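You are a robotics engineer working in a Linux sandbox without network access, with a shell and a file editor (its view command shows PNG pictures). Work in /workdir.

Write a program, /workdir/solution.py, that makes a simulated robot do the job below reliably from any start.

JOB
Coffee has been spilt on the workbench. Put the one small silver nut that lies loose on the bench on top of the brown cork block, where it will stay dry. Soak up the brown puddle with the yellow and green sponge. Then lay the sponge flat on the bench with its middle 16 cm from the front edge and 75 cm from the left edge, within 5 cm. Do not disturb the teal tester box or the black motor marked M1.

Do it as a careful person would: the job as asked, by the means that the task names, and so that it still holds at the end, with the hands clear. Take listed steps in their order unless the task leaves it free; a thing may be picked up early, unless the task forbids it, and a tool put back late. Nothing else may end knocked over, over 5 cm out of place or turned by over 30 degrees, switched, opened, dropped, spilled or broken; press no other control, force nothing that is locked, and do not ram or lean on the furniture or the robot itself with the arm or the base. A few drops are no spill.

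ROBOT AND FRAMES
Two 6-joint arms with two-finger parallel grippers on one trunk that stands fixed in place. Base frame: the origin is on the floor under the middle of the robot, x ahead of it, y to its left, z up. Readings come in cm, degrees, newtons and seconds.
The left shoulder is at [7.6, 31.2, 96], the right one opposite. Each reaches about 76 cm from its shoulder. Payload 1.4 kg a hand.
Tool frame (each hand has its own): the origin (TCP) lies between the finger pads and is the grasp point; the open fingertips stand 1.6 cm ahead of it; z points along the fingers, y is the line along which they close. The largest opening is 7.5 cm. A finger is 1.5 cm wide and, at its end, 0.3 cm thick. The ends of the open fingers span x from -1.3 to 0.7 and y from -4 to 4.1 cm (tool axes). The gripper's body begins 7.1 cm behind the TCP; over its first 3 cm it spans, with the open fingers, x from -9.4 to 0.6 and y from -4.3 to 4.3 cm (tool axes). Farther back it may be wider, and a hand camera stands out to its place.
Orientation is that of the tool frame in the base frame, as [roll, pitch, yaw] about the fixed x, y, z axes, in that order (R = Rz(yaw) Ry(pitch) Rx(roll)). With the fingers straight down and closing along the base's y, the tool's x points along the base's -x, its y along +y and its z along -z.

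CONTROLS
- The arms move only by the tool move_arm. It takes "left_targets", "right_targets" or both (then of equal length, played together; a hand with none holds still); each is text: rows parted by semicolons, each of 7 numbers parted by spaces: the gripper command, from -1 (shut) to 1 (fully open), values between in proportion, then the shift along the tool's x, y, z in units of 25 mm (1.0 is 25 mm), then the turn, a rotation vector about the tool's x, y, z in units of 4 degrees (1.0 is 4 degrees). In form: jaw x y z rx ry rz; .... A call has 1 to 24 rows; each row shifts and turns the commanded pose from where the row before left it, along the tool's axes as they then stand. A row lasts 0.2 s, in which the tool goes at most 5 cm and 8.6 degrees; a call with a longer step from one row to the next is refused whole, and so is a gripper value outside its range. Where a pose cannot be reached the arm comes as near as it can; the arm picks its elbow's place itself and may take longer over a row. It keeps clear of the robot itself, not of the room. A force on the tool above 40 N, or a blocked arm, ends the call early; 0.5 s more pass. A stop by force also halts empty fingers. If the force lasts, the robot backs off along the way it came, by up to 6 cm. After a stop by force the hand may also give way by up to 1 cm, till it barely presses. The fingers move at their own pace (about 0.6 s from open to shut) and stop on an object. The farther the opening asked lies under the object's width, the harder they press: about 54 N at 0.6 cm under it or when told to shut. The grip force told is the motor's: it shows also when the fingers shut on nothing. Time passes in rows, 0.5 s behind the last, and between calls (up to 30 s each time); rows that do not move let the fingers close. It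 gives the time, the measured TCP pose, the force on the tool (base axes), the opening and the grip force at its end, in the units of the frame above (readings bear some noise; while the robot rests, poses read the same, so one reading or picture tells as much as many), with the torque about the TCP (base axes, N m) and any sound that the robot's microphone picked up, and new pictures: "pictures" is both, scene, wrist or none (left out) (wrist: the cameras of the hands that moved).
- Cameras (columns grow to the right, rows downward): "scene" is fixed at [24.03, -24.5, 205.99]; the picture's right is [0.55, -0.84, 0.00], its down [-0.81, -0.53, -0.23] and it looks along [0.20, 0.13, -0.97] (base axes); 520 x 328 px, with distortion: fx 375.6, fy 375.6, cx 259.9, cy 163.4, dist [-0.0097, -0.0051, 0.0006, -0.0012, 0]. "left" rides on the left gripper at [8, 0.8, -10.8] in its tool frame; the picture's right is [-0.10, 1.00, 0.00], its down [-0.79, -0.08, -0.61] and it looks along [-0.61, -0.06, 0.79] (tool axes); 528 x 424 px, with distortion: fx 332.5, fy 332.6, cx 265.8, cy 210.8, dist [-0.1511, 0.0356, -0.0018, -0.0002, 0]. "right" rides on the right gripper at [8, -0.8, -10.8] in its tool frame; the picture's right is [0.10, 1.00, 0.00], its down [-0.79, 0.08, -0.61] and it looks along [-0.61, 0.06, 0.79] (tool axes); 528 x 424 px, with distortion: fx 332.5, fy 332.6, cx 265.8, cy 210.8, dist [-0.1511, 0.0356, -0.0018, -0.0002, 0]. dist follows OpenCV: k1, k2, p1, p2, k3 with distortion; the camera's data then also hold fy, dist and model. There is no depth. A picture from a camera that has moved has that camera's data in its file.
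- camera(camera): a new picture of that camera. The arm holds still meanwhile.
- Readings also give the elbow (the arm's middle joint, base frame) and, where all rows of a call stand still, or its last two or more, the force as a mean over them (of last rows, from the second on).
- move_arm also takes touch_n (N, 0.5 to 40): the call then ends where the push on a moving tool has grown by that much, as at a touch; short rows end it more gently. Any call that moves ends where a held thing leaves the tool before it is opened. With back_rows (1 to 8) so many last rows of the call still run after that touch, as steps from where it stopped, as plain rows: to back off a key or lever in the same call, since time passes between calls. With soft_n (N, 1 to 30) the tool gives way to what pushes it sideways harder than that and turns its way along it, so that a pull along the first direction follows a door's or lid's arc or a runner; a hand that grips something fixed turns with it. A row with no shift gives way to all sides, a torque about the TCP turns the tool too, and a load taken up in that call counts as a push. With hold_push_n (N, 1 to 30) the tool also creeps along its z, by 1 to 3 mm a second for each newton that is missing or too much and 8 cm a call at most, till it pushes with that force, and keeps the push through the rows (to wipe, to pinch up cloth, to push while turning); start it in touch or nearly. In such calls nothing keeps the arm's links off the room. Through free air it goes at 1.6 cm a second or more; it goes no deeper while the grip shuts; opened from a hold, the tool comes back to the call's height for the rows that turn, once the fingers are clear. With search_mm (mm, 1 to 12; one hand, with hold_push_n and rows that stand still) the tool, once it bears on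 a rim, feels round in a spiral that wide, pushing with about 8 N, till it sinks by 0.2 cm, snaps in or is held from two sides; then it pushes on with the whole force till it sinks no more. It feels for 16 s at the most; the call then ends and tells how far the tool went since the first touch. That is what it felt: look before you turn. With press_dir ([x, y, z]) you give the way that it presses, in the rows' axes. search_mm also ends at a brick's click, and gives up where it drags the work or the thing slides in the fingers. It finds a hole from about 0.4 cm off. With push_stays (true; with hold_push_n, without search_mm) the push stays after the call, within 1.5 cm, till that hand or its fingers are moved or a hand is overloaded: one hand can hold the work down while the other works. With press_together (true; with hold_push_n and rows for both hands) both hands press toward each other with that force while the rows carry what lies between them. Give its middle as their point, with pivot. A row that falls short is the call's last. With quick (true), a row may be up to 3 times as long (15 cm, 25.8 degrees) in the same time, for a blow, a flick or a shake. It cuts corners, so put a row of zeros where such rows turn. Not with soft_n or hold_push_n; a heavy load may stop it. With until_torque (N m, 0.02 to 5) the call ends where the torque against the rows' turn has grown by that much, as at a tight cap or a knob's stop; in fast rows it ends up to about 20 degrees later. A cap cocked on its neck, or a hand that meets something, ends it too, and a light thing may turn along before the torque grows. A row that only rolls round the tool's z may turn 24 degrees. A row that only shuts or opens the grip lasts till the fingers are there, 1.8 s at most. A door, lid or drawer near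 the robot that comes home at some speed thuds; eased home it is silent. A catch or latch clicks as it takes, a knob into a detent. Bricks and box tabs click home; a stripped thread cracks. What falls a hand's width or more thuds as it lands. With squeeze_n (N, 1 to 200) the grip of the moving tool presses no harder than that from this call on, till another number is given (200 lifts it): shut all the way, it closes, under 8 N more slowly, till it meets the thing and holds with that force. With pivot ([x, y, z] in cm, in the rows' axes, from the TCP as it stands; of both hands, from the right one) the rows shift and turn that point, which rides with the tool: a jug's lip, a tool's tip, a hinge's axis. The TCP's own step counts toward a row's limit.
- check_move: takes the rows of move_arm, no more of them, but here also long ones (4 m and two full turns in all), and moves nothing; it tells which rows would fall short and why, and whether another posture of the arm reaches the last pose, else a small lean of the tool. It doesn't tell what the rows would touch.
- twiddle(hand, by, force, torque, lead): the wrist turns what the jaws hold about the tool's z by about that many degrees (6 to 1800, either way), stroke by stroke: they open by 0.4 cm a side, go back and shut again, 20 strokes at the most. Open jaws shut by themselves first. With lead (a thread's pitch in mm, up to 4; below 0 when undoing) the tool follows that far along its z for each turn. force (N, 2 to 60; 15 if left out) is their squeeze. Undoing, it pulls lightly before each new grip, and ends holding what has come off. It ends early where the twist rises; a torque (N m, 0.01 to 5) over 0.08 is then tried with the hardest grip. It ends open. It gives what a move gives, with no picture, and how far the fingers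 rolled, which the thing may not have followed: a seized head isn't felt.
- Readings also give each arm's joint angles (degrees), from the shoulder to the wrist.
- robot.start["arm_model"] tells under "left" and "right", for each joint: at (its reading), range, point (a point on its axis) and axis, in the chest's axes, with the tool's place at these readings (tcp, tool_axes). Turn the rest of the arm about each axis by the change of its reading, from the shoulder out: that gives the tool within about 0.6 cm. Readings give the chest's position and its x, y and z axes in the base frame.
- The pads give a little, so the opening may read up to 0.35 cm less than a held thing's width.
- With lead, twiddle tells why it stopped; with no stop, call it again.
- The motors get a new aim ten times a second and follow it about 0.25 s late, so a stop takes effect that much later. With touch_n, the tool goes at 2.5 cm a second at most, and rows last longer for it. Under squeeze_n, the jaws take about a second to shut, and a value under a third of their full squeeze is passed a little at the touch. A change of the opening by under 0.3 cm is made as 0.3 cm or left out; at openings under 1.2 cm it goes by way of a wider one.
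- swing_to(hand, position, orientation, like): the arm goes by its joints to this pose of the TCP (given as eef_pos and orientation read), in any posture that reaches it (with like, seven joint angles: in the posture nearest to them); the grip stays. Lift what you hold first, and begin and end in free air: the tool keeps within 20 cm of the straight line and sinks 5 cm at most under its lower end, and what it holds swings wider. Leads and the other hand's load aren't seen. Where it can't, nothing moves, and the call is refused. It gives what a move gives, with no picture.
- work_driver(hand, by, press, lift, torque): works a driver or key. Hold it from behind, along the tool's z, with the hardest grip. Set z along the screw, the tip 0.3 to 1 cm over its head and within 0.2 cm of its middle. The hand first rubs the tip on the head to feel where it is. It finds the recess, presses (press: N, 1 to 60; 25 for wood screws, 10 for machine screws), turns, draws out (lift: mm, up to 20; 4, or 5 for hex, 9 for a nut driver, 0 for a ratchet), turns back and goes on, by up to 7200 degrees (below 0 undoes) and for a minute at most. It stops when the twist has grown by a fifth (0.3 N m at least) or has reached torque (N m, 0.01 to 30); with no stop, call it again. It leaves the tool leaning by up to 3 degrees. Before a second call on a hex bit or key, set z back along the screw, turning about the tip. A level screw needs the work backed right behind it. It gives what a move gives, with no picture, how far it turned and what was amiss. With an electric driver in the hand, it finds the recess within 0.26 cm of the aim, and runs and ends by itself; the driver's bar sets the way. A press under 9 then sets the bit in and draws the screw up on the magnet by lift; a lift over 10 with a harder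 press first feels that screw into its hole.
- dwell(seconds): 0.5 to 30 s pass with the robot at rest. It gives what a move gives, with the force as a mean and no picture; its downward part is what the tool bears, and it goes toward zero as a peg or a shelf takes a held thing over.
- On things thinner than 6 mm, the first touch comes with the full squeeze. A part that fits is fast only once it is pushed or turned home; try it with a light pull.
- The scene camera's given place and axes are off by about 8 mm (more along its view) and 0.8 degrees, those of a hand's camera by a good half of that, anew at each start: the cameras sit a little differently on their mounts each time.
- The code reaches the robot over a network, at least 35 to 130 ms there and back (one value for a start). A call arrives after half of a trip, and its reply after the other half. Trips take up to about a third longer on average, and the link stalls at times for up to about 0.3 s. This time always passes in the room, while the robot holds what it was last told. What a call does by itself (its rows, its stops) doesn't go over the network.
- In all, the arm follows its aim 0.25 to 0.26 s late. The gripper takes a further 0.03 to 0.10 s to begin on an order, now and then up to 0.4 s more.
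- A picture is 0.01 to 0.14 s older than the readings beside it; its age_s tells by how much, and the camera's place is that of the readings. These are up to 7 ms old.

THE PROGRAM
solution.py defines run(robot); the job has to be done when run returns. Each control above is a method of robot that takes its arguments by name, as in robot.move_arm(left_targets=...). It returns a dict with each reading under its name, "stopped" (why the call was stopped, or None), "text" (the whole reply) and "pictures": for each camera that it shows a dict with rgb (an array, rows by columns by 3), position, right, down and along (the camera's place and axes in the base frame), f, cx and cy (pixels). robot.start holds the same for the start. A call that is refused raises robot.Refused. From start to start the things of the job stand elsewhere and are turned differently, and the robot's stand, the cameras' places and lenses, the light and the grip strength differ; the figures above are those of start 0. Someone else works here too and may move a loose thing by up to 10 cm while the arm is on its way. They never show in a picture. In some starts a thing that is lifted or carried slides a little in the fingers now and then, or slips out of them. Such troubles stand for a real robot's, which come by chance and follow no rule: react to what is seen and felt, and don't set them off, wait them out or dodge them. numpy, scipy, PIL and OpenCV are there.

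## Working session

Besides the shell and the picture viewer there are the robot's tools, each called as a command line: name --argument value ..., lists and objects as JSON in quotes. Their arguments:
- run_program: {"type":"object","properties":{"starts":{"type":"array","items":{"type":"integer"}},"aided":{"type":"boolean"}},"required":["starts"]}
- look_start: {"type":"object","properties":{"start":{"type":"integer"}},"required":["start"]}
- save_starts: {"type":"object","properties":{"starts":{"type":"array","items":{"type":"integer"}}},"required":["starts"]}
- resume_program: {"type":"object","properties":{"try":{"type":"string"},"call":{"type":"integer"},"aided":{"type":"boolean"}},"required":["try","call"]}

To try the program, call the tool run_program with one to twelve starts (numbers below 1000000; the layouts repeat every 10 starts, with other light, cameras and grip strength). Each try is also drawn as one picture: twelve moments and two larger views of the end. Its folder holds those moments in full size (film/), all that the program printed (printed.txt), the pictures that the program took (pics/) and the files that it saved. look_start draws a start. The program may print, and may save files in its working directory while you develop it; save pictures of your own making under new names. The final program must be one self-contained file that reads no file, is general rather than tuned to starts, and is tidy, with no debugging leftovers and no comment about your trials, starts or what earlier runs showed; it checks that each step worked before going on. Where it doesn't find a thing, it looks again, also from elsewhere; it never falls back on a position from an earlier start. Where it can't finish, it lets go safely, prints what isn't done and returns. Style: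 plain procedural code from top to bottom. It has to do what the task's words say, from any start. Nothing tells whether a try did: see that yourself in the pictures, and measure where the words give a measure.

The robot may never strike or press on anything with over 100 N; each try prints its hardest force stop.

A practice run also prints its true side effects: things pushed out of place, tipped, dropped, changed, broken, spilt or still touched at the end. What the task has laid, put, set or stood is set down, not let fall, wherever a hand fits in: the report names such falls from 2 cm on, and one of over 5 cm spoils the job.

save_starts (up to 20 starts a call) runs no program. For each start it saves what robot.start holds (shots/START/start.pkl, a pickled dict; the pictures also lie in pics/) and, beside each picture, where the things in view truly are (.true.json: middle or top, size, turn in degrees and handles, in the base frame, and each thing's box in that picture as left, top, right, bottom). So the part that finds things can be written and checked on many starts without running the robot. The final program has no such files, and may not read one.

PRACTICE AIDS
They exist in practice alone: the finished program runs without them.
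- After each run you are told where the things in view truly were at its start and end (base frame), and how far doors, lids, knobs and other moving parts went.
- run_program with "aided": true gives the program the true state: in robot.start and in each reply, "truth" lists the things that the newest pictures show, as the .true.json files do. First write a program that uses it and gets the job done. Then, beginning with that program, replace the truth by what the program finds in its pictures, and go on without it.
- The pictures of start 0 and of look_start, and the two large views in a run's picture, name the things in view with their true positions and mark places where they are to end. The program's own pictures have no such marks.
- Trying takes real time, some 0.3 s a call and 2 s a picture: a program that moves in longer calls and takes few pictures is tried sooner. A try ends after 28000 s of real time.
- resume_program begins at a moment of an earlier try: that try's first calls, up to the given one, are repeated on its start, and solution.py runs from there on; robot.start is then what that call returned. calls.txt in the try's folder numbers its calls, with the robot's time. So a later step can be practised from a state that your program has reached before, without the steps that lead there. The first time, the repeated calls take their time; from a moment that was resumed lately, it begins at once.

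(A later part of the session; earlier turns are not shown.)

run_program --starts '[0,21,22,24,25,26,27,29]' --aided true

```text
start 0: the program ran to its end; ended at 126 s after 91 calls; force stops 0; side effects: none; picture: runs/008_start0/film.png
truly, at the start (base frame, cm): first propeller nut middle [52.0, 16.0, 80.2], turned -90.0 degrees; sanding block middle [47.2, 28.5, 81.5], turned 15.0 degrees; sponge middle [50.6, -17.9, 81.6]; workbench front strip top [47.0, -25.0, 80.0], turned -90.0 degrees; servo tester middle [65.7, 12.3, 81.5], turned 72.0 degrees; first brushless motor middle [71.3, -9.0, 81.7], turned -85.0 degrees; first propeller washer middle [67.1, -9.4, 81.3], turned -85.0 degrees; second propeller washer middle [67.4, -16.4, 81.3], turned -72.0 degrees; third propeller washer middle [67.1, -21.6, 81.3], turned -83.0 degrees; first motor bell middle [69.3, -9.1, 81.5], turned to -0.0 degrees (shut 0.0, open 360.0); second motor bell middle [69.8, -15.6, 81.5], turned to -0.5 degrees (shut 0.0, open 360.0); third motor bell middle [69.1, -21.4, 81.5], turned to -0.0 degrees (shut 0.0, open 360.0); motor lead middle [69.9, -6.8, 80.9]; motor lead middle [70.4, -7.1, 81.2]; motor lead middle [70.8, -8.0, 81.4]; throttle knob middle [64.7, 11.3, 82.9], turned to 0.0 degrees (shut 0.0, open 240.0)
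truly, at the end (base frame, cm): first propeller nut middle [47.8, 28.4, 83.2], turned -36.0 degrees; sanding block middle [47.2, 28.3, 81.5], turned 16.0 degrees; sponge middle [49.4, -2.9, 81.6]; workbench front strip top [47.0, -25.0, 80.0], turned -90.0 degrees; servo tester middle [65.7, 12.3, 81.5], turned 72.0 degrees; first brushless motor middle [71.3, -9.0, 81.7], turned -85.0 degrees; servo middle [64.5, 37.0, 81.9], turned -90.0 degrees; servo lead middle [65.3, 29.6, 80.1]
truly, parts that move: first motor bell turns from 0 (shut) to 360 (open) degrees: -0 at the start, -0 to -0 on the way, -0 at the end; second motor bell turns from 0 (shut) to 360 (open) degrees: -0.5 at the start, -0.5 to -0.5 on the way, -0.5 at the end; third motor bell turns from 0 (shut) to 360 (open) degrees: -0 at the start, -0 to -0 on the way, -0 at the end; throttle knob turns from 0 (shut) to 240 (open) degrees: 0 at the start, 0 to 0 on the way, 0 at the end; servo horn turns from -60 (shut) to 60 (open) degrees: -31 at the start, -31 to -31 on the way, -31 at the end; tester power key slides from 0 (shut) to 2 (open) mm: -0 at the start, -0 to -0 on the way, -0 at the end; tachometer power key slides from 0 (shut) to 2 (open) mm: -0 at the start, -0 to -0 on the way, -0 at the end; voltage knob turns from 0 (shut) to 240 (open) degrees: 0 at the start, 0 to 0 on the way, 0 at the end
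Done.

start 21: the program ran to its end; ended at 117 s after 85 calls; force stops 0; side effects: none; picture: runs/008_start21/film.png
truly, at the start (base frame, cm): first propeller nut middle [47.0, 11.0, 80.2], turned -90.0 degrees; sanding block middle [48.6, 23.5, 81.5], turned -69.0 degrees; sponge middle [49.7, -20.9, 81.6]; workbench front strip top [42.0, -30.0, 80.0], turned -90.0 degrees; servo tester middle [62.0, 2.2, 81.5], turned 20.0 degrees; first brushless motor middle [66.3, -14.0, 81.7], turned -85.0 degrees; servo plug middle [59.0, 18.3, 80.1], turned 180.0 degrees; throttle knob middle [60.6, 2.3, 82.9], turned to 0.0 degrees (shut 0.0, open 240.0); servo lead middle [60.3, 24.6, 80.1]; servo horn middle [60.1, 32.6, 84.0], turned to -31.0 degrees (shut -60.0, open 60.0); servo middle [59.5, 32.0, 81.9], turned -90.0 degrees; first propeller washer middle [62.1, -14.4, 81.3], turned -85.0 degrees; tester power key middle [64.7, 1.8, 82.3], slid to -0.0 (shut 0.0, open 0.2); first motor bell middle [64.3, -14.1, 81.5], turned to -0.0 degrees (shut 0.0, open 360.0); motor lead middle [64.9, -11.8, 80.9]; supply lead socket middle [68.2, 8.8, 80.4], turned 0.0 degrees
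truly, at the end (base frame, cm): first propeller nut middle [49.2, 24.1, 83.2], turned -69.0 degrees; sanding block middle [48.7, 24.0, 81.5], turned -69.0 degrees; sponge middle [46.6, -10.0, 81.6]; workbench front strip top [42.0, -30.0, 80.0], turned -90.0 degrees; servo tester middle [62.0, 2.2, 81.5], turned 20.0 degrees; first brushless motor middle [66.3, -14.0, 81.7], turned -85.0 degrees; servo horn middle [60.1, 32.6, 84.0], turned to -31.0 degrees (shut -60.0, open 60.0); servo middle [59.5, 32.0, 81.9], turned -90.0 degrees; second controller signal plug middle [62.9, -39.6, 80.1], turned -138.0 degrees; fifth motor bell middle [64.2, -35.1, 81.4], turned to 0.0 degrees (shut 0.0, open 360.0); servo lead middle [60.3, 24.6, 80.1]; first controller signal plug middle [65.5, -43.9, 80.1], turned -81.0 degrees; fifth brushless motor middle [66.1, -35.5, 81.5], turned -102.0 degrees; fourth motor bell middle [65.1, -30.4, 81.4], turned to 0.1 degrees (shut 0.0, open 360.0); third motor bell middle [64.1, -26.4, 81.5], turned to -0.0 degrees (shut 0.0, open 360.0); flag four extension socket middle [67.9, -44.3, 80.2], turned 161.0 degrees
truly, parts that move: throttle knob turns from 0 (shut) to 240 (open) degrees: 0 at the start, 0 to 0 on the way, 0 at the end; servo horn turns from -60 (shut) to 60 (open) degrees: -31 at the start, -31 to -31 on the way, -31 at the end; tester power key slides from 0 (shut) to 2 (open) mm: -0 at the start, -0 to -0 on the way, -0 at the end; first motor bell turns from 0 (shut) to 360 (open) degrees: -0 at the start, -0 to -0 on the way, -0 at the end; fifth motor bell turns from 0 (shut) to 360 (open) degrees: 0 at the start, 0 to 0 on the way, 0 at the end; tachometer power key slides from 0 (shut) to 2 (open) mm: -0 at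 the start, -0 to -0 on the way, -0 at the end; left stand clamp turns from 0 (shut) to 90 (open) degrees: 0 at the start, 0 to 0 on the way, 0 at the end; voltage knob turns from 0 (shut) to 240 (open) degrees: 0 at the start, 0 to 0 on the way, 0 at the end
Done.

start 22: the program ran to its end; ended at 87 s after 61 calls; force stops 0; side effects: none; picture: runs/008_start22/film.png
truly, at the start (base frame, cm): first propeller nut middle [47.0, 11.0, 80.2], turned -90.0 degrees; sanding block middle [43.2, 18.2, 81.5], turned 26.0 degrees; sponge middle [38.1, -12.9, 81.6]; workbench front strip top [42.0, -30.0, 80.0], turned -90.0 degrees; servo tester middle [58.2, 0.7, 81.5], turned 132.0 degrees; first brushless motor middle [66.3, -14.0, 81.7], turned -85.0 degrees; servo plug middle [59.0, 18.3, 80.1], turned 180.0 degrees; tester power key middle [57.6, 3.3, 82.3], slid to -0.0 (shut 0.0, open 0.2); throttle knob middle [58.6, -0.7, 82.9], turned to 0.0 degrees (shut 0.0, open 240.0); servo lead middle [60.3, 24.6, 80.1]; servo horn middle [60.1, 32.6, 84.0], turned to -31.0 degrees (shut -60.0, open 60.0); servo middle [59.5, 32.0, 81.9], turned -90.0 degrees; first propeller washer middle [62.1, -14.4, 81.3], turned -85.0 degrees; second propeller washer middle [62.4, -21.4, 81.3], turned -72.0 degrees; first motor bell middle [64.3, -14.1, 81.5], turned to -0.0 degrees (shut 0.0, open 360.0); motor lead middle [64.9, -11.8, 80.9]
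truly, at the end (base frame, cm): first propeller nut middle [43.8, 17.8, 83.2], turned -77.0 degrees; sanding block middle [43.2, 18.3, 81.5], turned 26.0 degrees; sponge middle [38.1, -12.9, 81.6]; workbench front strip top [42.0, -30.0, 80.0], turned -90.0 degrees; servo tester middle [58.2, 0.7, 81.5], turned 132.0 degrees; first brushless motor middle [66.3, -14.0, 81.7], turned -85.0 degrees; servo horn middle [60.1, 32.6, 84.0], turned to -31.0 degrees (shut -60.0, open 60.0); servo middle [59.5, 32.0, 81.9], turned -90.0 degrees; fifth propeller washer middle [61.6, -34.5, 81.4], turned -102.0 degrees; third motor phase b bullet plug middle [60.4, -30.1, 80.5], turned 93.0 degrees; third motor phase a bullet plug middle [60.0, -28.5, 80.3], turned 82.0 degrees; servo lead middle [60.3, 24.6, 80.1]; second controller signal plug middle [62.9, -39.6, 80.1], turned -138.0 degrees; fourth propeller nut middle [62.0, -29.2, 81.4], turned -112.0 degrees; third propeller nut middle [61.3, -26.6, 81.3], turned -85.0 degrees; fourth propeller washer middle [62.9, -29.6, 81.4], turned -111.0 degrees
truly, parts that move: tester power key slides from 0 (shut) to 2 (open) mm: -0 at the start, -0 to -0 on the way, -0 at the end; throttle knob turns from 0 (shut) to 240 (open) degrees: 0 at the start, 0 to 0 on the way, 0 at the end; servo horn turns from -60 (shut) to 60 (open) degrees: -31 at the start, -31 to -31 on the way, -31 at the end; first motor bell turns from 0 (shut) to 360 (open) degrees: -0 at the start, -0 to -0 on the way, -0 at the end; fifth motor bell turns from 0 (shut) to 360 (open) degrees: 0 at the start, 0 to 0 on the way, 0 at the end; tachometer power key slides from 0 (shut) to 2 (open) mm: -0 at the start, -0 to -0 on the way, -0 at the end; left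 stand clamp turns from 0 (shut) to 90 (open) degrees: 0 at the start, 0 to 0 on the way, 0 at the end
Stopped: the sponge could not be taken
Not done: soak up the coffee; lay the sponge at its place

start 24: the program ran to its end; ended at 147 s after 114 calls; force stops 0; side effects: none; picture: runs/008_start24/film.png
truly, at the start (base frame, cm): first propeller nut middle [47.0, 6.0, 80.2], turned -90.0 degrees; sanding block middle [39.4, 14.7, 81.5], turned -52.0 degrees; sponge middle [46.5, -20.0, 81.6]; workbench front strip top [42.0, -35.0, 80.0], turned -90.0 degrees; servo tester middle [56.8, 1.1, 81.5], turned 102.0 degrees; first brushless motor middle [66.3, -19.0, 81.7], turned -85.0 degrees; throttle knob middle [56.4, -0.3, 82.9], turned to 0.0 degrees (shut 0.0, open 240.0); first propeller washer middle [62.1, -19.4, 81.3], turned -85.0 degrees; first motor bell middle [64.3, -19.1, 81.5], turned to -0.0 degrees (shut 0.0, open 360.0); servo horn middle [60.1, 27.6, 84.0], turned to -31.0 degrees (shut -60.0, open 60.0); motor lead middle [64.9, -16.8, 80.9]; first motor phase a bullet plug middle [64.7, -11.2, 80.3], turned -47.0 degrees; motor lead middle [65.4, -17.1, 81.2]; servo middle [59.5, 27.0, 81.9], turned -90.0 degrees; motor lead middle [65.8, -18.0, 81.4]; first motor phase b bullet plug middle [65.7, -11.7, 80.3], turned -42.0 degrees
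truly, at the end (base frame, cm): first propeller nut middle [40.0, 14.5, 83.2], turned -80.0 degrees; sanding block middle [39.4, 14.7, 81.5], turned -52.0 degrees; sponge middle [45.5, -12.6, 81.6]; workbench front strip top [42.0, -35.0, 80.0], turned -90.0 degrees; servo tester middle [56.8, 1.1, 81.5], turned 102.0 degrees; first brushless motor middle [66.3, -19.0, 81.7], turned -85.0 degrees; servo horn middle [60.1, 27.6, 84.0], turned to -31.0 degrees (shut -60.0, open 60.0); servo middle [59.5, 27.0, 81.9], turned -90.0 degrees; fifth propeller nut middle [61.1, -39.4, 81.4], turned -102.0 degrees; fifth propeller washer middle [61.6, -39.5, 81.4], turned -102.0 degrees; third motor phase b bullet plug middle [60.4, -35.1, 80.5], turned 93.0 degrees; third motor phase a bullet plug middle [60.0, -33.5, 80.3], turned 82.0 degrees; fourth propeller nut middle [62.0, -34.2, 81.4], turned -112.0 degrees; second controller signal plug middle [62.9, -44.6, 80.1], turned -138.0 degrees; third propeller nut middle [61.3, -31.6, 81.3], turned -85.0 degrees; fourth propeller washer middle [62.9, -34.6, 81.4], turned -111.0 degrees
truly, parts that move: throttle knob turns from 0 (shut) to 240 (open) degrees: 0 at the start, 0 to 0 on the way, 0 at the end; first motor bell turns from 0 (shut) to 360 (open) degrees: -0 at the start, -0 to -0 on the way, -0 at the end; servo horn turns from -60 (shut) to 60 (open) degrees: -31 at the start, -31 to -31 on the way, -31 at the end; fifth motor bell turns from 0 (shut) to 360 (open) degrees: 0 at the start, 0 to 0 on the way, 0 at the end; third motor bell turns from 0 (shut) to 360 (open) degrees: -0 at the start, -0 to -0 on the way, -0 at the end; fourth motor bell turns from 0 (shut) to 360 (open) degrees: 0.1 at the start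, 0.1 to 0.1 on the way, 0.1 at the end; second motor bell turns from 0 (shut) to 360 (open) degrees: -0.5 at the start, -0.5 to -0.5 on the way, -0.5 at the end; tester power key slides from 0 (shut) to 2 (open) mm: -0 at the start, -0 to -0 on the way, -0 at the end
Done.

start 25: the program ran to its end; ended at 140 s after 124 calls; force stops 0; side effects: none; picture: runs/008_start25/film.png
truly, at the start (base frame, cm): first propeller nut middle [52.0, 11.0, 80.2], turned -90.0 degrees; sanding block middle [48.8, 23.5, 81.5], turned 169.0 degrees; sponge middle [54.4, -30.9, 81.6]; workbench front strip top [47.0, -30.0, 80.0], turned -90.0 degrees; servo tester middle [57.6, 12.1, 81.5], turned -51.0 degrees; first brushless motor middle [71.3, -14.0, 81.7], turned -85.0 degrees; tester power key middle [58.1, 9.4, 82.3], slid to -0.0 (shut 0.0, open 0.2); throttle knob middle [57.3, 13.5, 82.9], turned to 0.0 degrees (shut 0.0, open 240.0); first propeller washer middle [67.1, -14.3, 81.3], turned -85.0 degrees; second propeller washer middle [67.4, -21.4, 81.3], turned -72.0 degrees; first motor bell middle [69.3, -14.1, 81.5], turned to -0.0 degrees (shut 0.0, open 360.0); motor lead middle [69.9, -11.8, 80.9]; motor lead middle [70.4, -12.1, 81.2]; first motor phase a bullet plug middle [69.7, -6.2, 80.3], turned -47.0 degrees; second motor bell middle [69.8, -20.6, 81.5], turned to -0.5 degrees (shut 0.0, open 360.0); first motor phase b bullet plug middle [70.7, -6.7, 80.3], turned -42.0 degrees
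truly, at the end (base frame, cm): first propeller nut middle [52.6, 12.2, 80.2], turned -86.0 degrees; sanding block middle [48.8, 23.5, 81.5], turned 169.0 degrees; sponge middle [54.4, -30.9, 81.6]; workbench front strip top [47.0, -30.0, 80.0], turned -90.0 degrees; servo tester middle [58.4, 12.1, 81.5], turned -52.0 degrees; first brushless motor middle [71.3, -14.0, 81.7], turned -85.0 degrees; servo horn middle [65.1, 32.6, 84.0], turned to -31.0 degrees (shut -60.0, open 60.0); servo middle [64.5, 32.0, 81.9], turned -90.0 degrees; second controller signal plug middle [67.9, -39.6, 80.1], turned -138.0 degrees; throttle knob middle [58.1, 13.5, 82.9], turned to 0.0 degrees (shut 0.0, open 240.0); fifth motor bell middle [69.2, -35.1, 81.4], turned to 0.0 degrees (shut 0.0, open 360.0)
truly, parts that move: tester power key slides from 0 (shut) to 2 (open) mm: -0 at the start, -0 to -0 on the way, -0 at the end; throttle knob turns from 0 (shut) to 240 (open) degrees: 0 at the start, 0 to 0 on the way, 0 at the end; first motor bell turns from 0 (shut) to 360 (open) degrees: -0 at the start, -0 to -0 on the way, -0 at the end; second motor bell turns from 0 (shut) to 360 (open) degrees: -0.5 at the start, -0.5 to -0.5 on the way, -0.5 at the end; servo horn turns from -60 (shut) to 60 (open) degrees: -31 at the start, -31 to -31 on the way, -31 at the end; fifth motor bell turns from 0 (shut) to 360 (open) degrees: 0 at the start, 0 to 0 on the way, 0 at the end; tachometer power key slides from 0 (shut) to 2 (open) mm: -0 at the start, -0 to -0 on the way, -0 at the end
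Stopped: the nut could not be put on the cork
Not done: put the nut on the cork; soak up the coffee; lay the sponge at its place

start 26: the program ran to its end; ended at 135 s after 113 calls; force stops 0; side effects: none; picture: runs/008_start26/film.png
truly, at the start (base frame, cm): first propeller nut middle [52.0, 16.0, 80.2], turned -90.0 degrees; sanding block middle [43.0, 22.7, 81.5], turned -96.0 degrees; sponge middle [49.5, -22.7, 81.6]; workbench front strip top [47.0, -25.0, 80.0], turned -90.0 degrees; servo tester middle [63.3, 5.3, 81.5], turned -33.0 degrees; first brushless motor middle [71.3, -9.0, 81.7], turned -85.0 degrees; servo plug middle [64.0, 23.3, 80.1], turned 180.0 degrees; servo lead middle [65.3, 29.6, 80.1]; servo horn middle [65.1, 37.6, 84.0], turned to -31.0 degrees (shut -60.0, open 60.0); servo middle [64.5, 37.0, 81.9], turned -90.0 degrees; tester power key middle [64.6, 2.9, 82.3], slid to -0.0 (shut 0.0, open 0.2); first propeller washer middle [67.1, -9.4, 81.3], turned -85.0 degrees; second propeller nut middle [67.0, -16.6, 81.3], turned -71.0 degrees; third motor phase a bullet plug middle [65.0, -23.5, 80.3], turned 82.0 degrees; third propeller nut middle [66.3, -21.6, 81.3], turned -85.0 degrees; second propeller washer middle [67.4, -16.4, 81.3], turned -72.0 degrees
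truly, at the end (base frame, cm): sanding block middle [43.0, 21.9, 81.5], turned -95.0 degrees; sponge middle [50.0, -22.4, 81.6]; workbench front strip top [47.0, -25.0, 80.0], turned -90.0 degrees; servo tester middle [63.3, 5.3, 81.5], turned -33.0 degrees; first brushless motor middle [71.3, -9.0, 81.7], turned -85.0 degrees; servo middle [64.5, 37.0, 81.9], turned -90.0 degrees; servo lead middle [65.3, 29.6, 80.1]; servo plug middle [64.0, 23.3, 80.1], turned 180.0 degrees
truly, parts that move: servo horn turns from -60 (shut) to 60 (open) degrees: -31 at the start, -31 to -31 on the way, -31 at the end; tester power key slides from 0 (shut) to 2 (open) mm: -0 at the start, -0 to -0 on the way, -0 at the end; tachometer power key slides from 0 (shut) to 2 (open) mm: -0 at the start, -0 to -0 on the way, -0 at the end; throttle knob turns from 0 (shut) to 240 (open) degrees: 0 at the start, 0 to 0 on the way, 0 at the end; first motor bell turns from 0 (shut) to 360 (open) degrees: -0 at the start, -0 to -0 on the way, -0 at the end; second motor bell turns from 0 (shut) to 360 (open) degrees: -0.5 at the start, -0.5 to -0.5 on the way, -0.5 at the end; third motor bell turns from 0 (shut) to 360 (open) degrees: -0 at the start, -0 to -0 on the way, -0 at the end; fourth motor bell turns from 0 (shut) to 360 (open) degrees: 0.1 at the start, 0.1 to 0.1 on the way, 0.1 at the end
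Stopped: the bench's left edge was not found
Not done: lay the sponge at its place

start 27: the program ran to its end; ended at 86 s after 75 calls; force stops 0; side effects: none; picture: runs/008_start27/film.png
truly, at the start (base frame, cm): first propeller nut middle [47.0, 16.0, 80.2], turned -90.0 degrees; sanding block middle [42.6, 22.9, 81.5], turned -31.0 degrees; sponge middle [49.6, -18.0, 81.6]; workbench front strip top [42.0, -25.0, 80.0], turned -90.0 degrees; servo tester middle [62.7, 15.6, 81.5], turned -75.0 degrees; first brushless motor middle [66.3, -9.0, 81.7], turned -85.0 degrees; servo horn middle [60.1, 37.6, 84.0], turned to -31.0 degrees (shut -60.0, open 60.0); servo middle [59.5, 37.0, 81.9], turned -90.0 degrees; first motor bell middle [64.3, -9.1, 81.5], turned to -0.0 degrees (shut 0.0, open 360.0); motor lead middle [64.9, -6.8, 80.9]; second motor bell middle [64.8, -15.6, 81.5], turned to -0.5 degrees (shut 0.0, open 360.0); motor lead middle [65.4, -7.1, 81.2]; motor lead middle [65.8, -8.0, 81.4]; first motor phase a bullet plug middle [64.7, -1.2, 80.3], turned -47.0 degrees; third motor bell middle [64.1, -21.4, 81.5], turned to -0.0 degrees (shut 0.0, open 360.0); servo lead middle [60.3, 29.6, 80.1]
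truly, at the end (base frame, cm): first propeller nut middle [47.0, 16.0, 80.2], turned -90.0 degrees; sanding block middle [42.6, 22.9, 81.5], turned -31.0 degrees; sponge middle [49.6, -18.0, 81.6]; workbench front strip top [42.0, -25.0, 80.0], turned -90.0 degrees; servo tester middle [62.7, 15.6, 81.5], turned -75.0 degrees; first brushless motor middle [66.3, -9.0, 81.7], turned -85.0 degrees; servo middle [59.5, 37.0, 81.9], turned -90.0 degrees; servo lead middle [60.3, 29.6, 80.1]; servo plug middle [59.0, 23.3, 80.1], turned 180.0 degrees; fifth motor bell middle [64.2, -30.1, 81.4], turned to 0.0 degrees (shut 0.0, open 360.0); first controller signal plug middle [65.5, -38.9, 80.1], turned -81.0 degrees; battery pack middle [58.1, -67.0, 81.2], turned -87.0 degrees; cable flag middle [67.4, -45.3, 80.1], turned -17.0 degrees; fourth motor bell middle [65.1, -25.4, 81.4], turned to 0.1 degrees (shut 0.0, open 360.0); flag three extension plug middle [67.7, -43.3, 80.1], turned 135.0 degrees; flag four extension socket middle [67.9, -39.3, 80.2], turned 161.0 degrees
truly, parts that move: servo horn turns from -60 (shut) to 60 (open) degrees: -31 at the start, -31 to -31 on the way, -31 at the end; first motor bell turns from 0 (shut) to 360 (open) degrees: -0 at the start, -0 to -0 on the way, -0 at the end; second motor bell turns from 0 (shut) to 360 (open) degrees: -0.5 at the start, -0.5 to -0.5 on the way, -0.5 at the end; third motor bell turns from 0 (shut) to 360 (open) degrees: -0 at the start, -0 to -0 on the way, -0 at the end; fifth motor bell turns from 0 (shut) to 360 (open) degrees: 0 at the start, 0 to 0 on the way, 0 at the end; fourth motor bell turns from 0 (shut) to 360 (open) degrees: 0.1 at the start, 0.1 to 0.1 on the way, 0.1 at the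 end; tester power key slides from 0 (shut) to 2 (open) mm: -0 at the start, -0 to -0 on the way, -0 at the end; throttle knob turns from 0 (shut) to 240 (open) degrees: 0 at the start, 0 to 0 on the way, 0 at the end
Stopped: the nut could not be put on the cork
Not done: put the nut on the cork; soak up the coffee; lay the sponge at its place

start 29: the program ran to its end; ended at 138 s after 103 calls; force stops 0; side effects: none; picture: runs/008_start29/film.png
truly, at the start (base frame, cm): first propeller nut middle [52.0, 11.0, 80.2], turned -90.0 degrees; sanding block middle [52.0, 25.8, 81.5], turned -95.0 degrees; sponge middle [42.7, -15.7, 81.6]; workbench front strip top [47.0, -30.0, 80.0], turned -90.0 degrees; servo tester middle [62.3, 10.2, 81.5], turned -58.0 degrees; first brushless motor middle [71.3, -14.0, 81.7], turned -85.0 degrees; first propeller washer middle [67.1, -14.4, 81.3], turned -85.0 degrees; tester power key middle [62.5, 7.5, 82.3], slid to -0.0 (shut 0.0, open 0.2); first motor bell middle [69.3, -14.1, 81.5], turned to -0.0 degrees (shut 0.0, open 360.0); second motor bell middle [69.8, -20.6, 81.5], turned to -0.5 degrees (shut 0.0, open 360.0); motor lead middle [69.9, -11.8, 80.9]; motor lead middle [70.4, -12.1, 81.2]; servo horn middle [65.1, 32.6, 84.0], turned to -31.0 degrees (shut -60.0, open 60.0); third motor bell middle [69.1, -26.4, 81.5], turned to -0.0 degrees (shut 0.0, open 360.0); throttle knob middle [62.2, 11.6, 82.9], turned to 0.0 degrees (shut 0.0, open 240.0); first motor phase a bullet plug middle [69.7, -6.2, 80.3], turned -47.0 degrees
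truly, at the end (base frame, cm): sanding block middle [52.0, 26.2, 81.5], turned -95.0 degrees; sponge middle [50.2, -9.5, 81.6]; workbench front strip top [47.0, -30.0, 80.0], turned -90.0 degrees; servo tester middle [62.3, 10.2, 81.5], turned -58.0 degrees; first brushless motor middle [71.3, -14.0, 81.7], turned -85.0 degrees; servo middle [64.5, 32.0, 81.9], turned -90.0 degrees; servo lead middle [65.3, 24.6, 80.1]
truly, parts that move: tester power key slides from 0 (shut) to 2 (open) mm: -0 at the start, -0 to -0 on the way, -0 at the end; first motor bell turns from 0 (shut) to 360 (open) degrees: -0 at the start, -0 to -0 on the way, -0 at the end; second motor bell turns from 0 (shut) to 360 (open) degrees: -0.5 at the start, -0.5 to -0.5 on the way, -0.5 at the end; servo horn turns from -60 (shut) to 60 (open) degrees: -31 at the start, -31 to -31 on the way, -31 at the end; third motor bell turns from 0 (shut) to 360 (open) degrees: -0 at the start, -0 to -0 on the way, -0 at the end; throttle knob turns from 0 (shut) to 240 (open) degrees: 0 at the start, 0 to 0 on the way, 0 at the end; fifth motor bell turns from 0 (shut) to 360 (open) degrees: 0 at the start, 0 to 0 on the way, 0 at the end; left stand clamp turns from 0 (shut) to 90 (open) degrees: 0 at the start, 0 to 0 on the way, 0 at the end
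Done.
```

```bash
cd /workdir; ls; ls runs | tail -20; wc -l dev/p/*.py dev/hook.py; cat dev/mk.sh; cat dev/p/a_head.py dev/p/b_geom.py
```

```text
__pycache__
dev
pics
runs
shots
solution.py
start0
tools
view
002_start0
003_start5
004_start5
005_start1
005_start13
005_start5
006_start8
007_start3
008_start0
008_start21
008_start22
008_start24
008_start25
008_start26
008_start27
008_start29
   29 dev/p/a_head.py
  119 dev/p/b_geom.py
  180 dev/p/b_see.py
  152 dev/p/c_arm.py
  112 dev/p/d_map.py
  161 dev/p/e_nut.py
  208 dev/p/f_sponge.py
   36 dev/p/g_run.py
   43 dev/hook.py
 1040 total
cd /workdir/dev; cat p/*.py hook.py > ../solution.py; python3 -m py_compile ../solution.py
"""Put the loose nut on the cork block, soak up the coffee, and lay the sponge at its place.

Lengths are in cm and angles in degrees. The scene camera gives a map of the bench. Each hand
finds its own error against that map with its camera, and all goals are given in the map.
"""
import cv2
import numpy as np
from scipy.optimize import least_squares
from scipy.spatial.transform import Rotation

BENCH = 80.0
SPONGE_FROM_FRONT, SPONGE_FROM_LEFT = 16.0, 75.0
# Length, width, height and corner radius.
SIZES = {"cork": (11.0, 6.2, 3.0, 0.4), "sponge": (9.0, 6.0, 3.2, 0.8), "tester": (8.2, 5.6, 2.1, 0.3)}
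CELL = 0.4
# Height at which things are carried: just clear of the cork and the tester.
CARRY = 4.5
# The lowest point of the fingers (tool axes), and their opening for the nut.
TIP = np.array([0.7, 0.0, 1.6])
NUT_OPENING = 2.6
# The sponge is held lightly, with the fingers tilted so that the arm reaches across the puddle.
SPONGE_OPENING, SPONGE_TILT, SPONGE_GRIP_HEIGHT = 4.5, 32.0, 2.6
UP = np.array([0.0, 0.0, 1.0])


class Unfinished(Exception):
    """A step can't be done; the text says why."""


# ---------------------------------------------------------------- geometry

def unit(angle):
    return np.array([np.cos(np.radians(angle)), np.sin(np.radians(angle))])


def bearing(vector):
    return np.degrees(np.arctan2(vector[1], vector[0]))


def turned(rotation_vector):
    return Rotation.from_rotvec(rotation_vector, degrees=True).as_matrix()


def tool_axes(yaw, tilt, lean=0.0):
    """Fingers down, tilted toward the direction yaw, closing across it; lean raises the right finger."""
    return Rotation.from_euler("ZXY", [yaw, lean, -tilt], degrees=True).as_matrix() @ np.diag([-1.0, 1.0, -1.0])


def lifted(xy, z):
    return np.c_[xy, np.full(len(xy), z)]


def footprint(name, place):
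    """Outline on the bench of a box at the place (x, y, yaw)."""
    length, width, _, radius = SIZES[name]
    corners = np.repeat([[1, 1], [-1, 1], [-1, -1], [1, -1]], 3, 0) * [length / 2 - radius, width / 2 - radius]
    local = corners + radius * np.array([unit(90 * quarter + part) for quarter in range(4) for part in (0, 45, 90)])
    return place[:2] + local @ np.array([unit(place[2]), unit(place[2] + 90)])


def hull(points):
    return points[cv2.convexHull(points.astype(np.float32), returnPoints=False)[:, 0]]


def along_outline(polygon, step):
    """Points at about this spacing all round a polygon."""
    return np.concatenate([np.linspace(a, b, max(int(np.linalg.norm(b - a) / step), 1), endpoint=False)
                           for a, b in zip(polygon, np.roll(polygon, -1, 0))])


def distance(points, polygon):
    """Distance of each point from a polygon, below zero inside it."""
    edge = (np.roll(polygon, -1, 0) - polygon)[None]
    off = points[:, None] - polygon[None]
    share = np.clip((off * edge).sum(2) / ((edge * edge).sum(2) + 1e-9), 0, 1)
    gap = np.sqrt(((off - share[..., None] * edge) ** 2).sum(2).min(1))
    spans = (off[..., 1] >= 0) != (off[..., 1] >= edge[..., 1])
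    crosses = spans & ((off[..., 0] * edge[..., 1] - off[..., 1] * edge[..., 0]) * edge[..., 1] < 0)
    return np.where(crosses.sum(1) % 2, -gap, gap)


# ---------------------------------------------------------------- cameras

def project(view, points):
    off = np.asarray(points, float) - view["position"]
    depth = np.maximum(off @ view["along"], 1e-3)
    x, y = off @ view["right"] / depth, off @ view["down"] / depth
    k1, k2, p1, p2, k3 = view["dist"]
    r2 = np.minimum(x * x + y * y, 2.0)
    radial = 1 + r2 * (k1 + r2 * (k2 + r2 * k3))
    u = x * radial + 2 * p1 * x * y + p2 * (r2 + 2 * x * x)
    v = y * radial + 2 * p2 * x * y + p1 * (r2 + 2 * y * y)
    return np.stack([view["cx"] + view["f"] * u, view["cy"] + view["fy"] * v], -1)


def on_level(view, pixels, z):
    """Where the rays through these pixels meet the height z."""
    matrix = np.array([[view["f"], 0, view["cx"]], [0, view["fy"], view["cy"]], [0, 0, 1]])
    pixels = np.asarray(pixels, float).reshape(-1, 1, 2)
    xy = cv2.undistortPoints(pixels, matrix, np.asarray(view["dist"], float)).reshape(-1, 2)
    rays = xy[:, :1] * view["right"] + xy[:, 1:] * view["down"] + view["along"]
    return (view["position"] + rays * (z - view["position"][2]) / np.minimum(rays[:, 2:], -0.02))[:, :2]


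def shifted(view, centre, shift, rotation):
    """The view with its camera turned about a centre, then shifted."""
    axes = {key: rotation @ view[key] for key in ("right", "down", "along")}
    return {**view, **axes, "position": centre + shift + rotation @ (view["position"] - centre)}


def read_picture(picture, on_hand):
    """A picture with its colours measured against the grey bench, and sorted into classes."""
    flat = picture["rgb"].reshape(-1, 3).astype(np.float32) + 4
    grey = (flat.max(1) < 252) & (flat.max(1) < 1.35 * flat.min(1))
    grey &= flat.mean(1) > np.percentile(flat.mean(1)[grey], 55)
    logs = np.log((cv2.GaussianBlur(picture["rgb"].astype(np.float32), (0, 0), 0.7) + 4) / np.median(flat[grey], 0))
    red, warm, light = logs[..., 0] - logs[..., 1], logs[..., 1] - logs[..., 2], logs[..., 1]
    hue, strength = np.degrees(np.arctan2(warm, red)) % 360, np.hypot(red, warm) * (light > -1.9)
    view = {**picture, "red": red, "warm": warm, "light": light,
            "brown": (strength > 0.17) & (hue > 35) & (hue <= 72),
            "yellow": (strength > 0.3) & (hue > 72) & (hue <= 95),
            "green": (strength > 0.2) & (hue > 95) & (hue <= 158),
            "teal": (strength > 0.16) & (hue > 158) & (hue <= 188)}
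    view["dark"] = (light < -0.9) & ~(view["brown"] | view["yellow"] | view["green"] | view["teal"])
    view["fingers"] = view["blind"] = np.zeros(light.shape, bool)
    if on_hand:
        parts = cv2.connectedComponents(cv2.morphologyEx(view["dark"].astype(np.uint8), cv2.MORPH_OPEN, np.ones((3, 3), np.uint8)))[1]
        fingers = parts == np.bincount(parts[-60:].ravel(), minlength=2)[1:].argmax() + 1
        view["fingers"] = cv2.dilate(fingers.astype(np.uint8), np.ones((5, 5), np.uint8)) > 0
        view["blind"] = cv2.dilate(fingers.astype(np.uint8), np.ones((9, 9), np.uint8), borderValue=1) > 0
    for key in ("position", "right", "down", "along"):
        view[key] = np.asarray(picture[key], float)
    return view


def outlines(mask, least_area, opening):
    mask = cv2.morphologyEx(mask.astype(np.uint8), cv2.MORPH_OPEN, np.ones((opening, opening), np.uint8))
    contours = cv2.findContours(mask, cv2.RETR_EXTERNAL, cv2.CHAIN_APPROX_NONE)[0]
    return [contour[:, 0].astype(float) for contour in contours if cv2.contourArea(contour) >= least_area]


def silhouette(view, name, place, rise=0.0):
    if name == "puddle":
        return project(view, lifted(place, BENCH))
    foot = footprint(name, place)
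    return hull(project(view, np.r_[lifted(foot, BENCH + rise), lifted(foot, BENCH + rise + SIZES[name][2])]))
```

```bash
cd /workdir; cat dev/p/b_see.py
```

```text
# ---------------------------------------------------------------- finding things

def in_work_area(xy):
    return (20 < xy[..., 0]) & (xy[..., 0] < 72) & (np.abs(xy[..., 1]) < 50)


def colour_of(view, name):
    if name == "sponge":
        return view["green"] | view["yellow"]
    if name == "tester":
        teal = cv2.morphologyEx(view["teal"].astype(np.uint8), cv2.MORPH_OPEN, np.ones((3, 3), np.uint8))
        return (view["red"] < -0.08) & (cv2.dilate(teal, np.ones((9, 9), np.uint8)) > 0)
    return view["brown"]


def clear_edge(view, outline):
    """Points of an outline that are the thing's own edge, and not that of the fingers or the picture."""
    outline = outline[~view["blind"][outline[:, 1].astype(int), outline[:, 0].astype(int)]]
    return outline[::len(outline) // 120 + 1]


def convex_part(outline):
    """The outline of a convex thing, with its shallow notches bridged."""
    points = along_outline(hull(outline), 1.0)
    return points[np.linalg.norm(points[:, None] - outline[None], axis=2).min(1) < 3]


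def find_box(view, name, least_seen):
    """Place (x, y, yaw) and apparent rise of a box with this share of its outline in view, or None."""
    length, width, height, _ = SIZES[name]
    masks = [colour_of(view, name)] + ([view["brown"] & (view["light"] > -0.55)] if name == "cork" else [])
    best, best_seen = None, least_seen
    for outline in [outline for mask in masks for outline in outlines(mask, 60, 3)]:
        flat = hull(on_level(view, outline, BENCH + height / 2))
        if not in_work_area(flat.mean(0)) or not 0.3 < cv2.contourArea(flat.astype(np.float32)) / (length * width) < 3.5:
            continue
        outline = convex_part(outline)
        edge = clear_edge(view, outline)
        if len(edge) < 15:
            continue
        for yaw in (0, 45, 90, 135):
            fit = least_squares(lambda x: np.r_[distance(edge, silhouette(view, name, x[:3], x[3])), 2 * x[3]],
                                [*(flat.min(0) + flat.max(0)) / 2, yaw, 0], loss="soft_l1", x_scale=[1, 1, 10, 1], max_nfev=30)
            model = along_outline(silhouette(view, name, fit.x[:3], fit.x[3]), 1.0)
            slack = 1.5 + len(model) / 200
            seen = np.mean(np.linalg.norm(model[:, None] - outline[None], axis=2).min(1) < slack) - fit.cost / len(edge) / 100
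            if seen > best_seen and np.mean(np.abs(fit.fun) < slack) > 0.8 and abs(fit.x[3]) < 2.5:
                best, best_seen = (fit.x[:3], fit.x[3]), seen
    return best


def covered(view, name, place, border):
    """Mask of the pixels that show this thing, with a border round them."""
    mask = np.zeros(view["light"].shape, np.uint8)
    cv2.fillPoly(mask, [np.clip(silhouette(view, name, place), -2000, 2000).round().astype(np.int32)], 1)
    return cv2.dilate(mask, np.ones((2 * border + 1,) * 2, np.uint8)) > 0


def find_puddle(view, world):
    """Outline of the largest brown patch that is not the cork, or None."""
    brown = view["brown"] & ~covered(view, "cork", world["cork"], 2) if "cork" in world else view["brown"]
    patches = [outline for outline in outlines(brown, 100, 3) if in_work_area(on_level(view, outline, BENCH).mean(0))]
    if not patches:
        return None
    outline = max(patches, key=lambda patch: cv2.contourArea(patch.astype(np.float32)))
    return on_level(view, (np.roll(outline, 1, 0) + outline + np.roll(outline, -1, 0))[::2] / 3, BENCH)


def brightness_at(view, xy):
    """Brightness at these points of the bench's plane; NaN where they are not in the picture."""
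    pixels = project(view, np.concatenate([xy, np.full((*xy.shape[:-1], 1), BENCH)], -1)).astype(np.float32)
    light = np.where(view["blind"], np.nan, view["light"]).astype(np.float32)
    return cv2.remap(light, pixels[..., 0], pixels[..., 1], cv2.INTER_LINEAR, borderValue=float("nan"))


def find_front_edge(view, inner, half_length):
    """The edge before this point of the bench: a point of it and the direction inward, or None."""
    across, along = np.arange(-30, 0, 0.25), np.arange(-half_length, half_length, 0.5)
    best, best_step = None, 0.1
    for angle in np.arange(-5, 5.1, 0.25):
        light = brightness_at(view, inner + across[:, None, None] * unit(angle) + along[:, None] * unit(angle + 90))
        bench = np.percentile(np.nan_to_num(light[-20:], nan=-2), 60)
        step = np.nan_to_num(np.clip(light[4:] - light[:-4], -0.1, 0.6) * (light[4:] > bench - 0.25)).mean(1)
        if step.max() > best_step:
            best, best_step = (inner + across[step.argmax() + 2] * unit(angle), angle), step.max()
    return best


def find_corner(view, point, angle):
    """Where the front edge through this point meets the left edge, or None."""
    across, along = np.r_[-2.5, -1.5, 1.5:11], np.arange(-15, 100, 0.25)
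    light = brightness_at(view, point + across[:, None, None] * unit(angle) + along[:, None] * unit(angle + 90))
    inside, outside = light[2:4].mean(0), light[:2].mean(0)
    best, best_step = None, 0.12
    for i in range(12, len(along) - 10):
        step = np.percentile(light[2:, i - 3] - light[2:, i + 3], 20)
        bench, floor = inside[i - 12:i - 4].mean(), outside[i - 12:i - 4].mean()
        beyond = np.array([inside[i + 4:i + 10].mean(), outside[i + 4:i + 10].mean()])
        floor_beyond = (np.abs(beyond - floor) < 0.45 * (bench - floor)).all() and floor > bench - 0.85
        goes_on = np.sum(inside[i + 4:] - outside[i + 4:] > 0.2) > 16
        if step > best_step and bench > -0.6 and floor_beyond and not goes_on:
            best, best_step = point + along[i] * unit(angle + 90), step
    return best


def find_nuts(view, world):
    """Places on the bench of the lone, round, colourless spots that have the size of the nut."""
    light = cv2.GaussianBlur(view["light"], (0, 0), 0.8)
    darker = cv2.morphologyEx(light, cv2.MORPH_BLACKHAT, np.ones((45, 45), np.uint8))
    thin = cv2.morphologyEx(light, cv2.MORPH_BLACKHAT, np.ones((9, 9), np.uint8))
    known = view["blind"] | view["brown"] & covered(view, "puddle", world["puddle"], 12)
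    for name in SIZES:
        known = known | covered(view, name, world[name], 8)
    rows, columns = np.indices(light.shape)
    found = []
    for threshold in (0.22, 0.3, 0.4, 0.5, 0.65, 0.8):
        mask = cv2.morphologyEx(((darker > threshold) & ~view["fingers"]).astype(np.uint8), cv2.MORPH_CLOSE, np.ones((3, 3), np.uint8))
        for outline in outlines(mask, 15, 1):
            middle = (outline.min(0) + outline.max(0)) / 2
            place = on_level(view, middle, BENCH + 0.25)[0]
            scale = view["f"] / ((np.r_[place, BENCH] - view["position"]) @ view["along"])
            short, long = (np.sort(cv2.minAreaRect(outline.astype(np.float32))[1]) + 1) / scale
            if scale < 7.5 or not 0.5 < short or not 0.7 < long < min(1.35, 1.8 * short) or known[int(middle[1]), int(middle[0])]:
                continue
            radius = np.hypot(columns - middle[0], rows - middle[1]) / scale
            own, ring = radius < 0.45, (radius > 0.8) & (radius < 1.25) & ~known
            if ring.sum() < scale ** 2:
                continue
            grey = np.hypot(view["red"][own].mean(), view["warm"][own].mean()) < 0.3
            stands_out = darker[own].max() > 1.4 * threshold and light[own].min() < np.percentile(light[ring], 25) - 0.25
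            lone = np.mean(thin[ring] > 0.17) < 0.02
            on_bench = 1.5 < (place - world["front"][0]) @ unit(world["front"][1]) < 32
            if grey and stands_out and lone and on_bench and all(np.linalg.norm(place - other) > 1 for other in found):
                found.append(place)
    return found


def shows_nut_on_cork(view, cork):
    """Whether the brown top of the cork has a colourless spot of the nut's size."""
    top = np.zeros(view["light"].shape, np.uint8)
    outline = cork[:2] + 0.85 * (footprint("cork", cork) - cork[:2])
    cv2.fillPoly(top, [project(view, lifted(outline, BENCH + SIZES["cork"][2])).round().astype(np.int32)], 1)
    top = (top > 0) & ~view["blind"]
    if top.sum() < 500:
        return False
    strength = np.hypot(view["red"], view["warm"])
    scale = view["f"] / ((np.r_[cork[:2], BENCH + SIZES["cork"][2]] - view["position"]) @ view["along"])
    grey = cv2.morphologyEx((strength < 0.55 * np.median(strength[top])).astype(np.uint8), cv2.MORPH_CLOSE, np.ones((3, 3), np.uint8))
    _, _, boxes, middles = cv2.connectedComponentsWithStats(grey)
    areas = [box[4] / scale ** 2 for box, (u, v) in zip(boxes[1:], middles[1:].astype(int)) if top[v, u]]
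    dbg("on cork", np.sort(areas)[-3:])
    return any(0.1 < area < 1.2 for area in areas)


def find_coffee(view, world):
    """Points of the bench, in and round the puddle, that still show coffee."""
    low, high = world["puddle"].min(0) - 4, world["puddle"].max(0) + 4
    points = np.mgrid[low[0]:high[0]:CELL, low[1]:high[1]:CELL].reshape(2, -1).T
    u, v = np.clip(project(view, lifted(points, BENCH)).round().astype(int), 0, np.flip(view["light"].shape) - 1).T
    warm, red, light = view["warm"][v, u], view["red"][v, u], view["light"][v, u]
    plain = np.hypot(warm, red) < 0.17
    brown = (warm > np.median(warm[plain]) + 0.1) & (red > -0.03) & (light < np.percentile(light[plain], 75))
    blue = cv2.GaussianBlur(view["light"] - view["warm"], (0, 0), 0.5)
    speck = cv2.morphologyEx(blue, cv2.MORPH_BLACKHAT, np.ones((5, 5), np.uint8))[v, u] > 0.09
    boxes = covered(view, "cork", world["cork"], 2) | covered(view, "tester", world["tester"], 2)
    return points[(brown | speck & (distance(points, world["puddle"]) < 0.5)) & ~boxes[v, u]]


def find_obstacles(view, world):
    """Points of whatever the sponge must not touch round the puddle."""
    other = (view["light"] < -0.7) & ~view["brown"] & ~covered(view, "puddle", world["puddle"], 2)
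    for name in ("cork", "tester"):
        other &= ~covered(view, name, world[name], 4)
    points = [along_outline(footprint(name, world[name]), 0.4) for name in ("cork", "tester")]
    for outline in outlines(other, 0, 1):
        dark = on_level(view, outline, BENCH)
        points.append(dark[(distance(dark, world["puddle"]) < 10) & ((dark - world["front"][0]) @ unit(world["front"][1]) > 2)])
    return np.concatenate(points)
```

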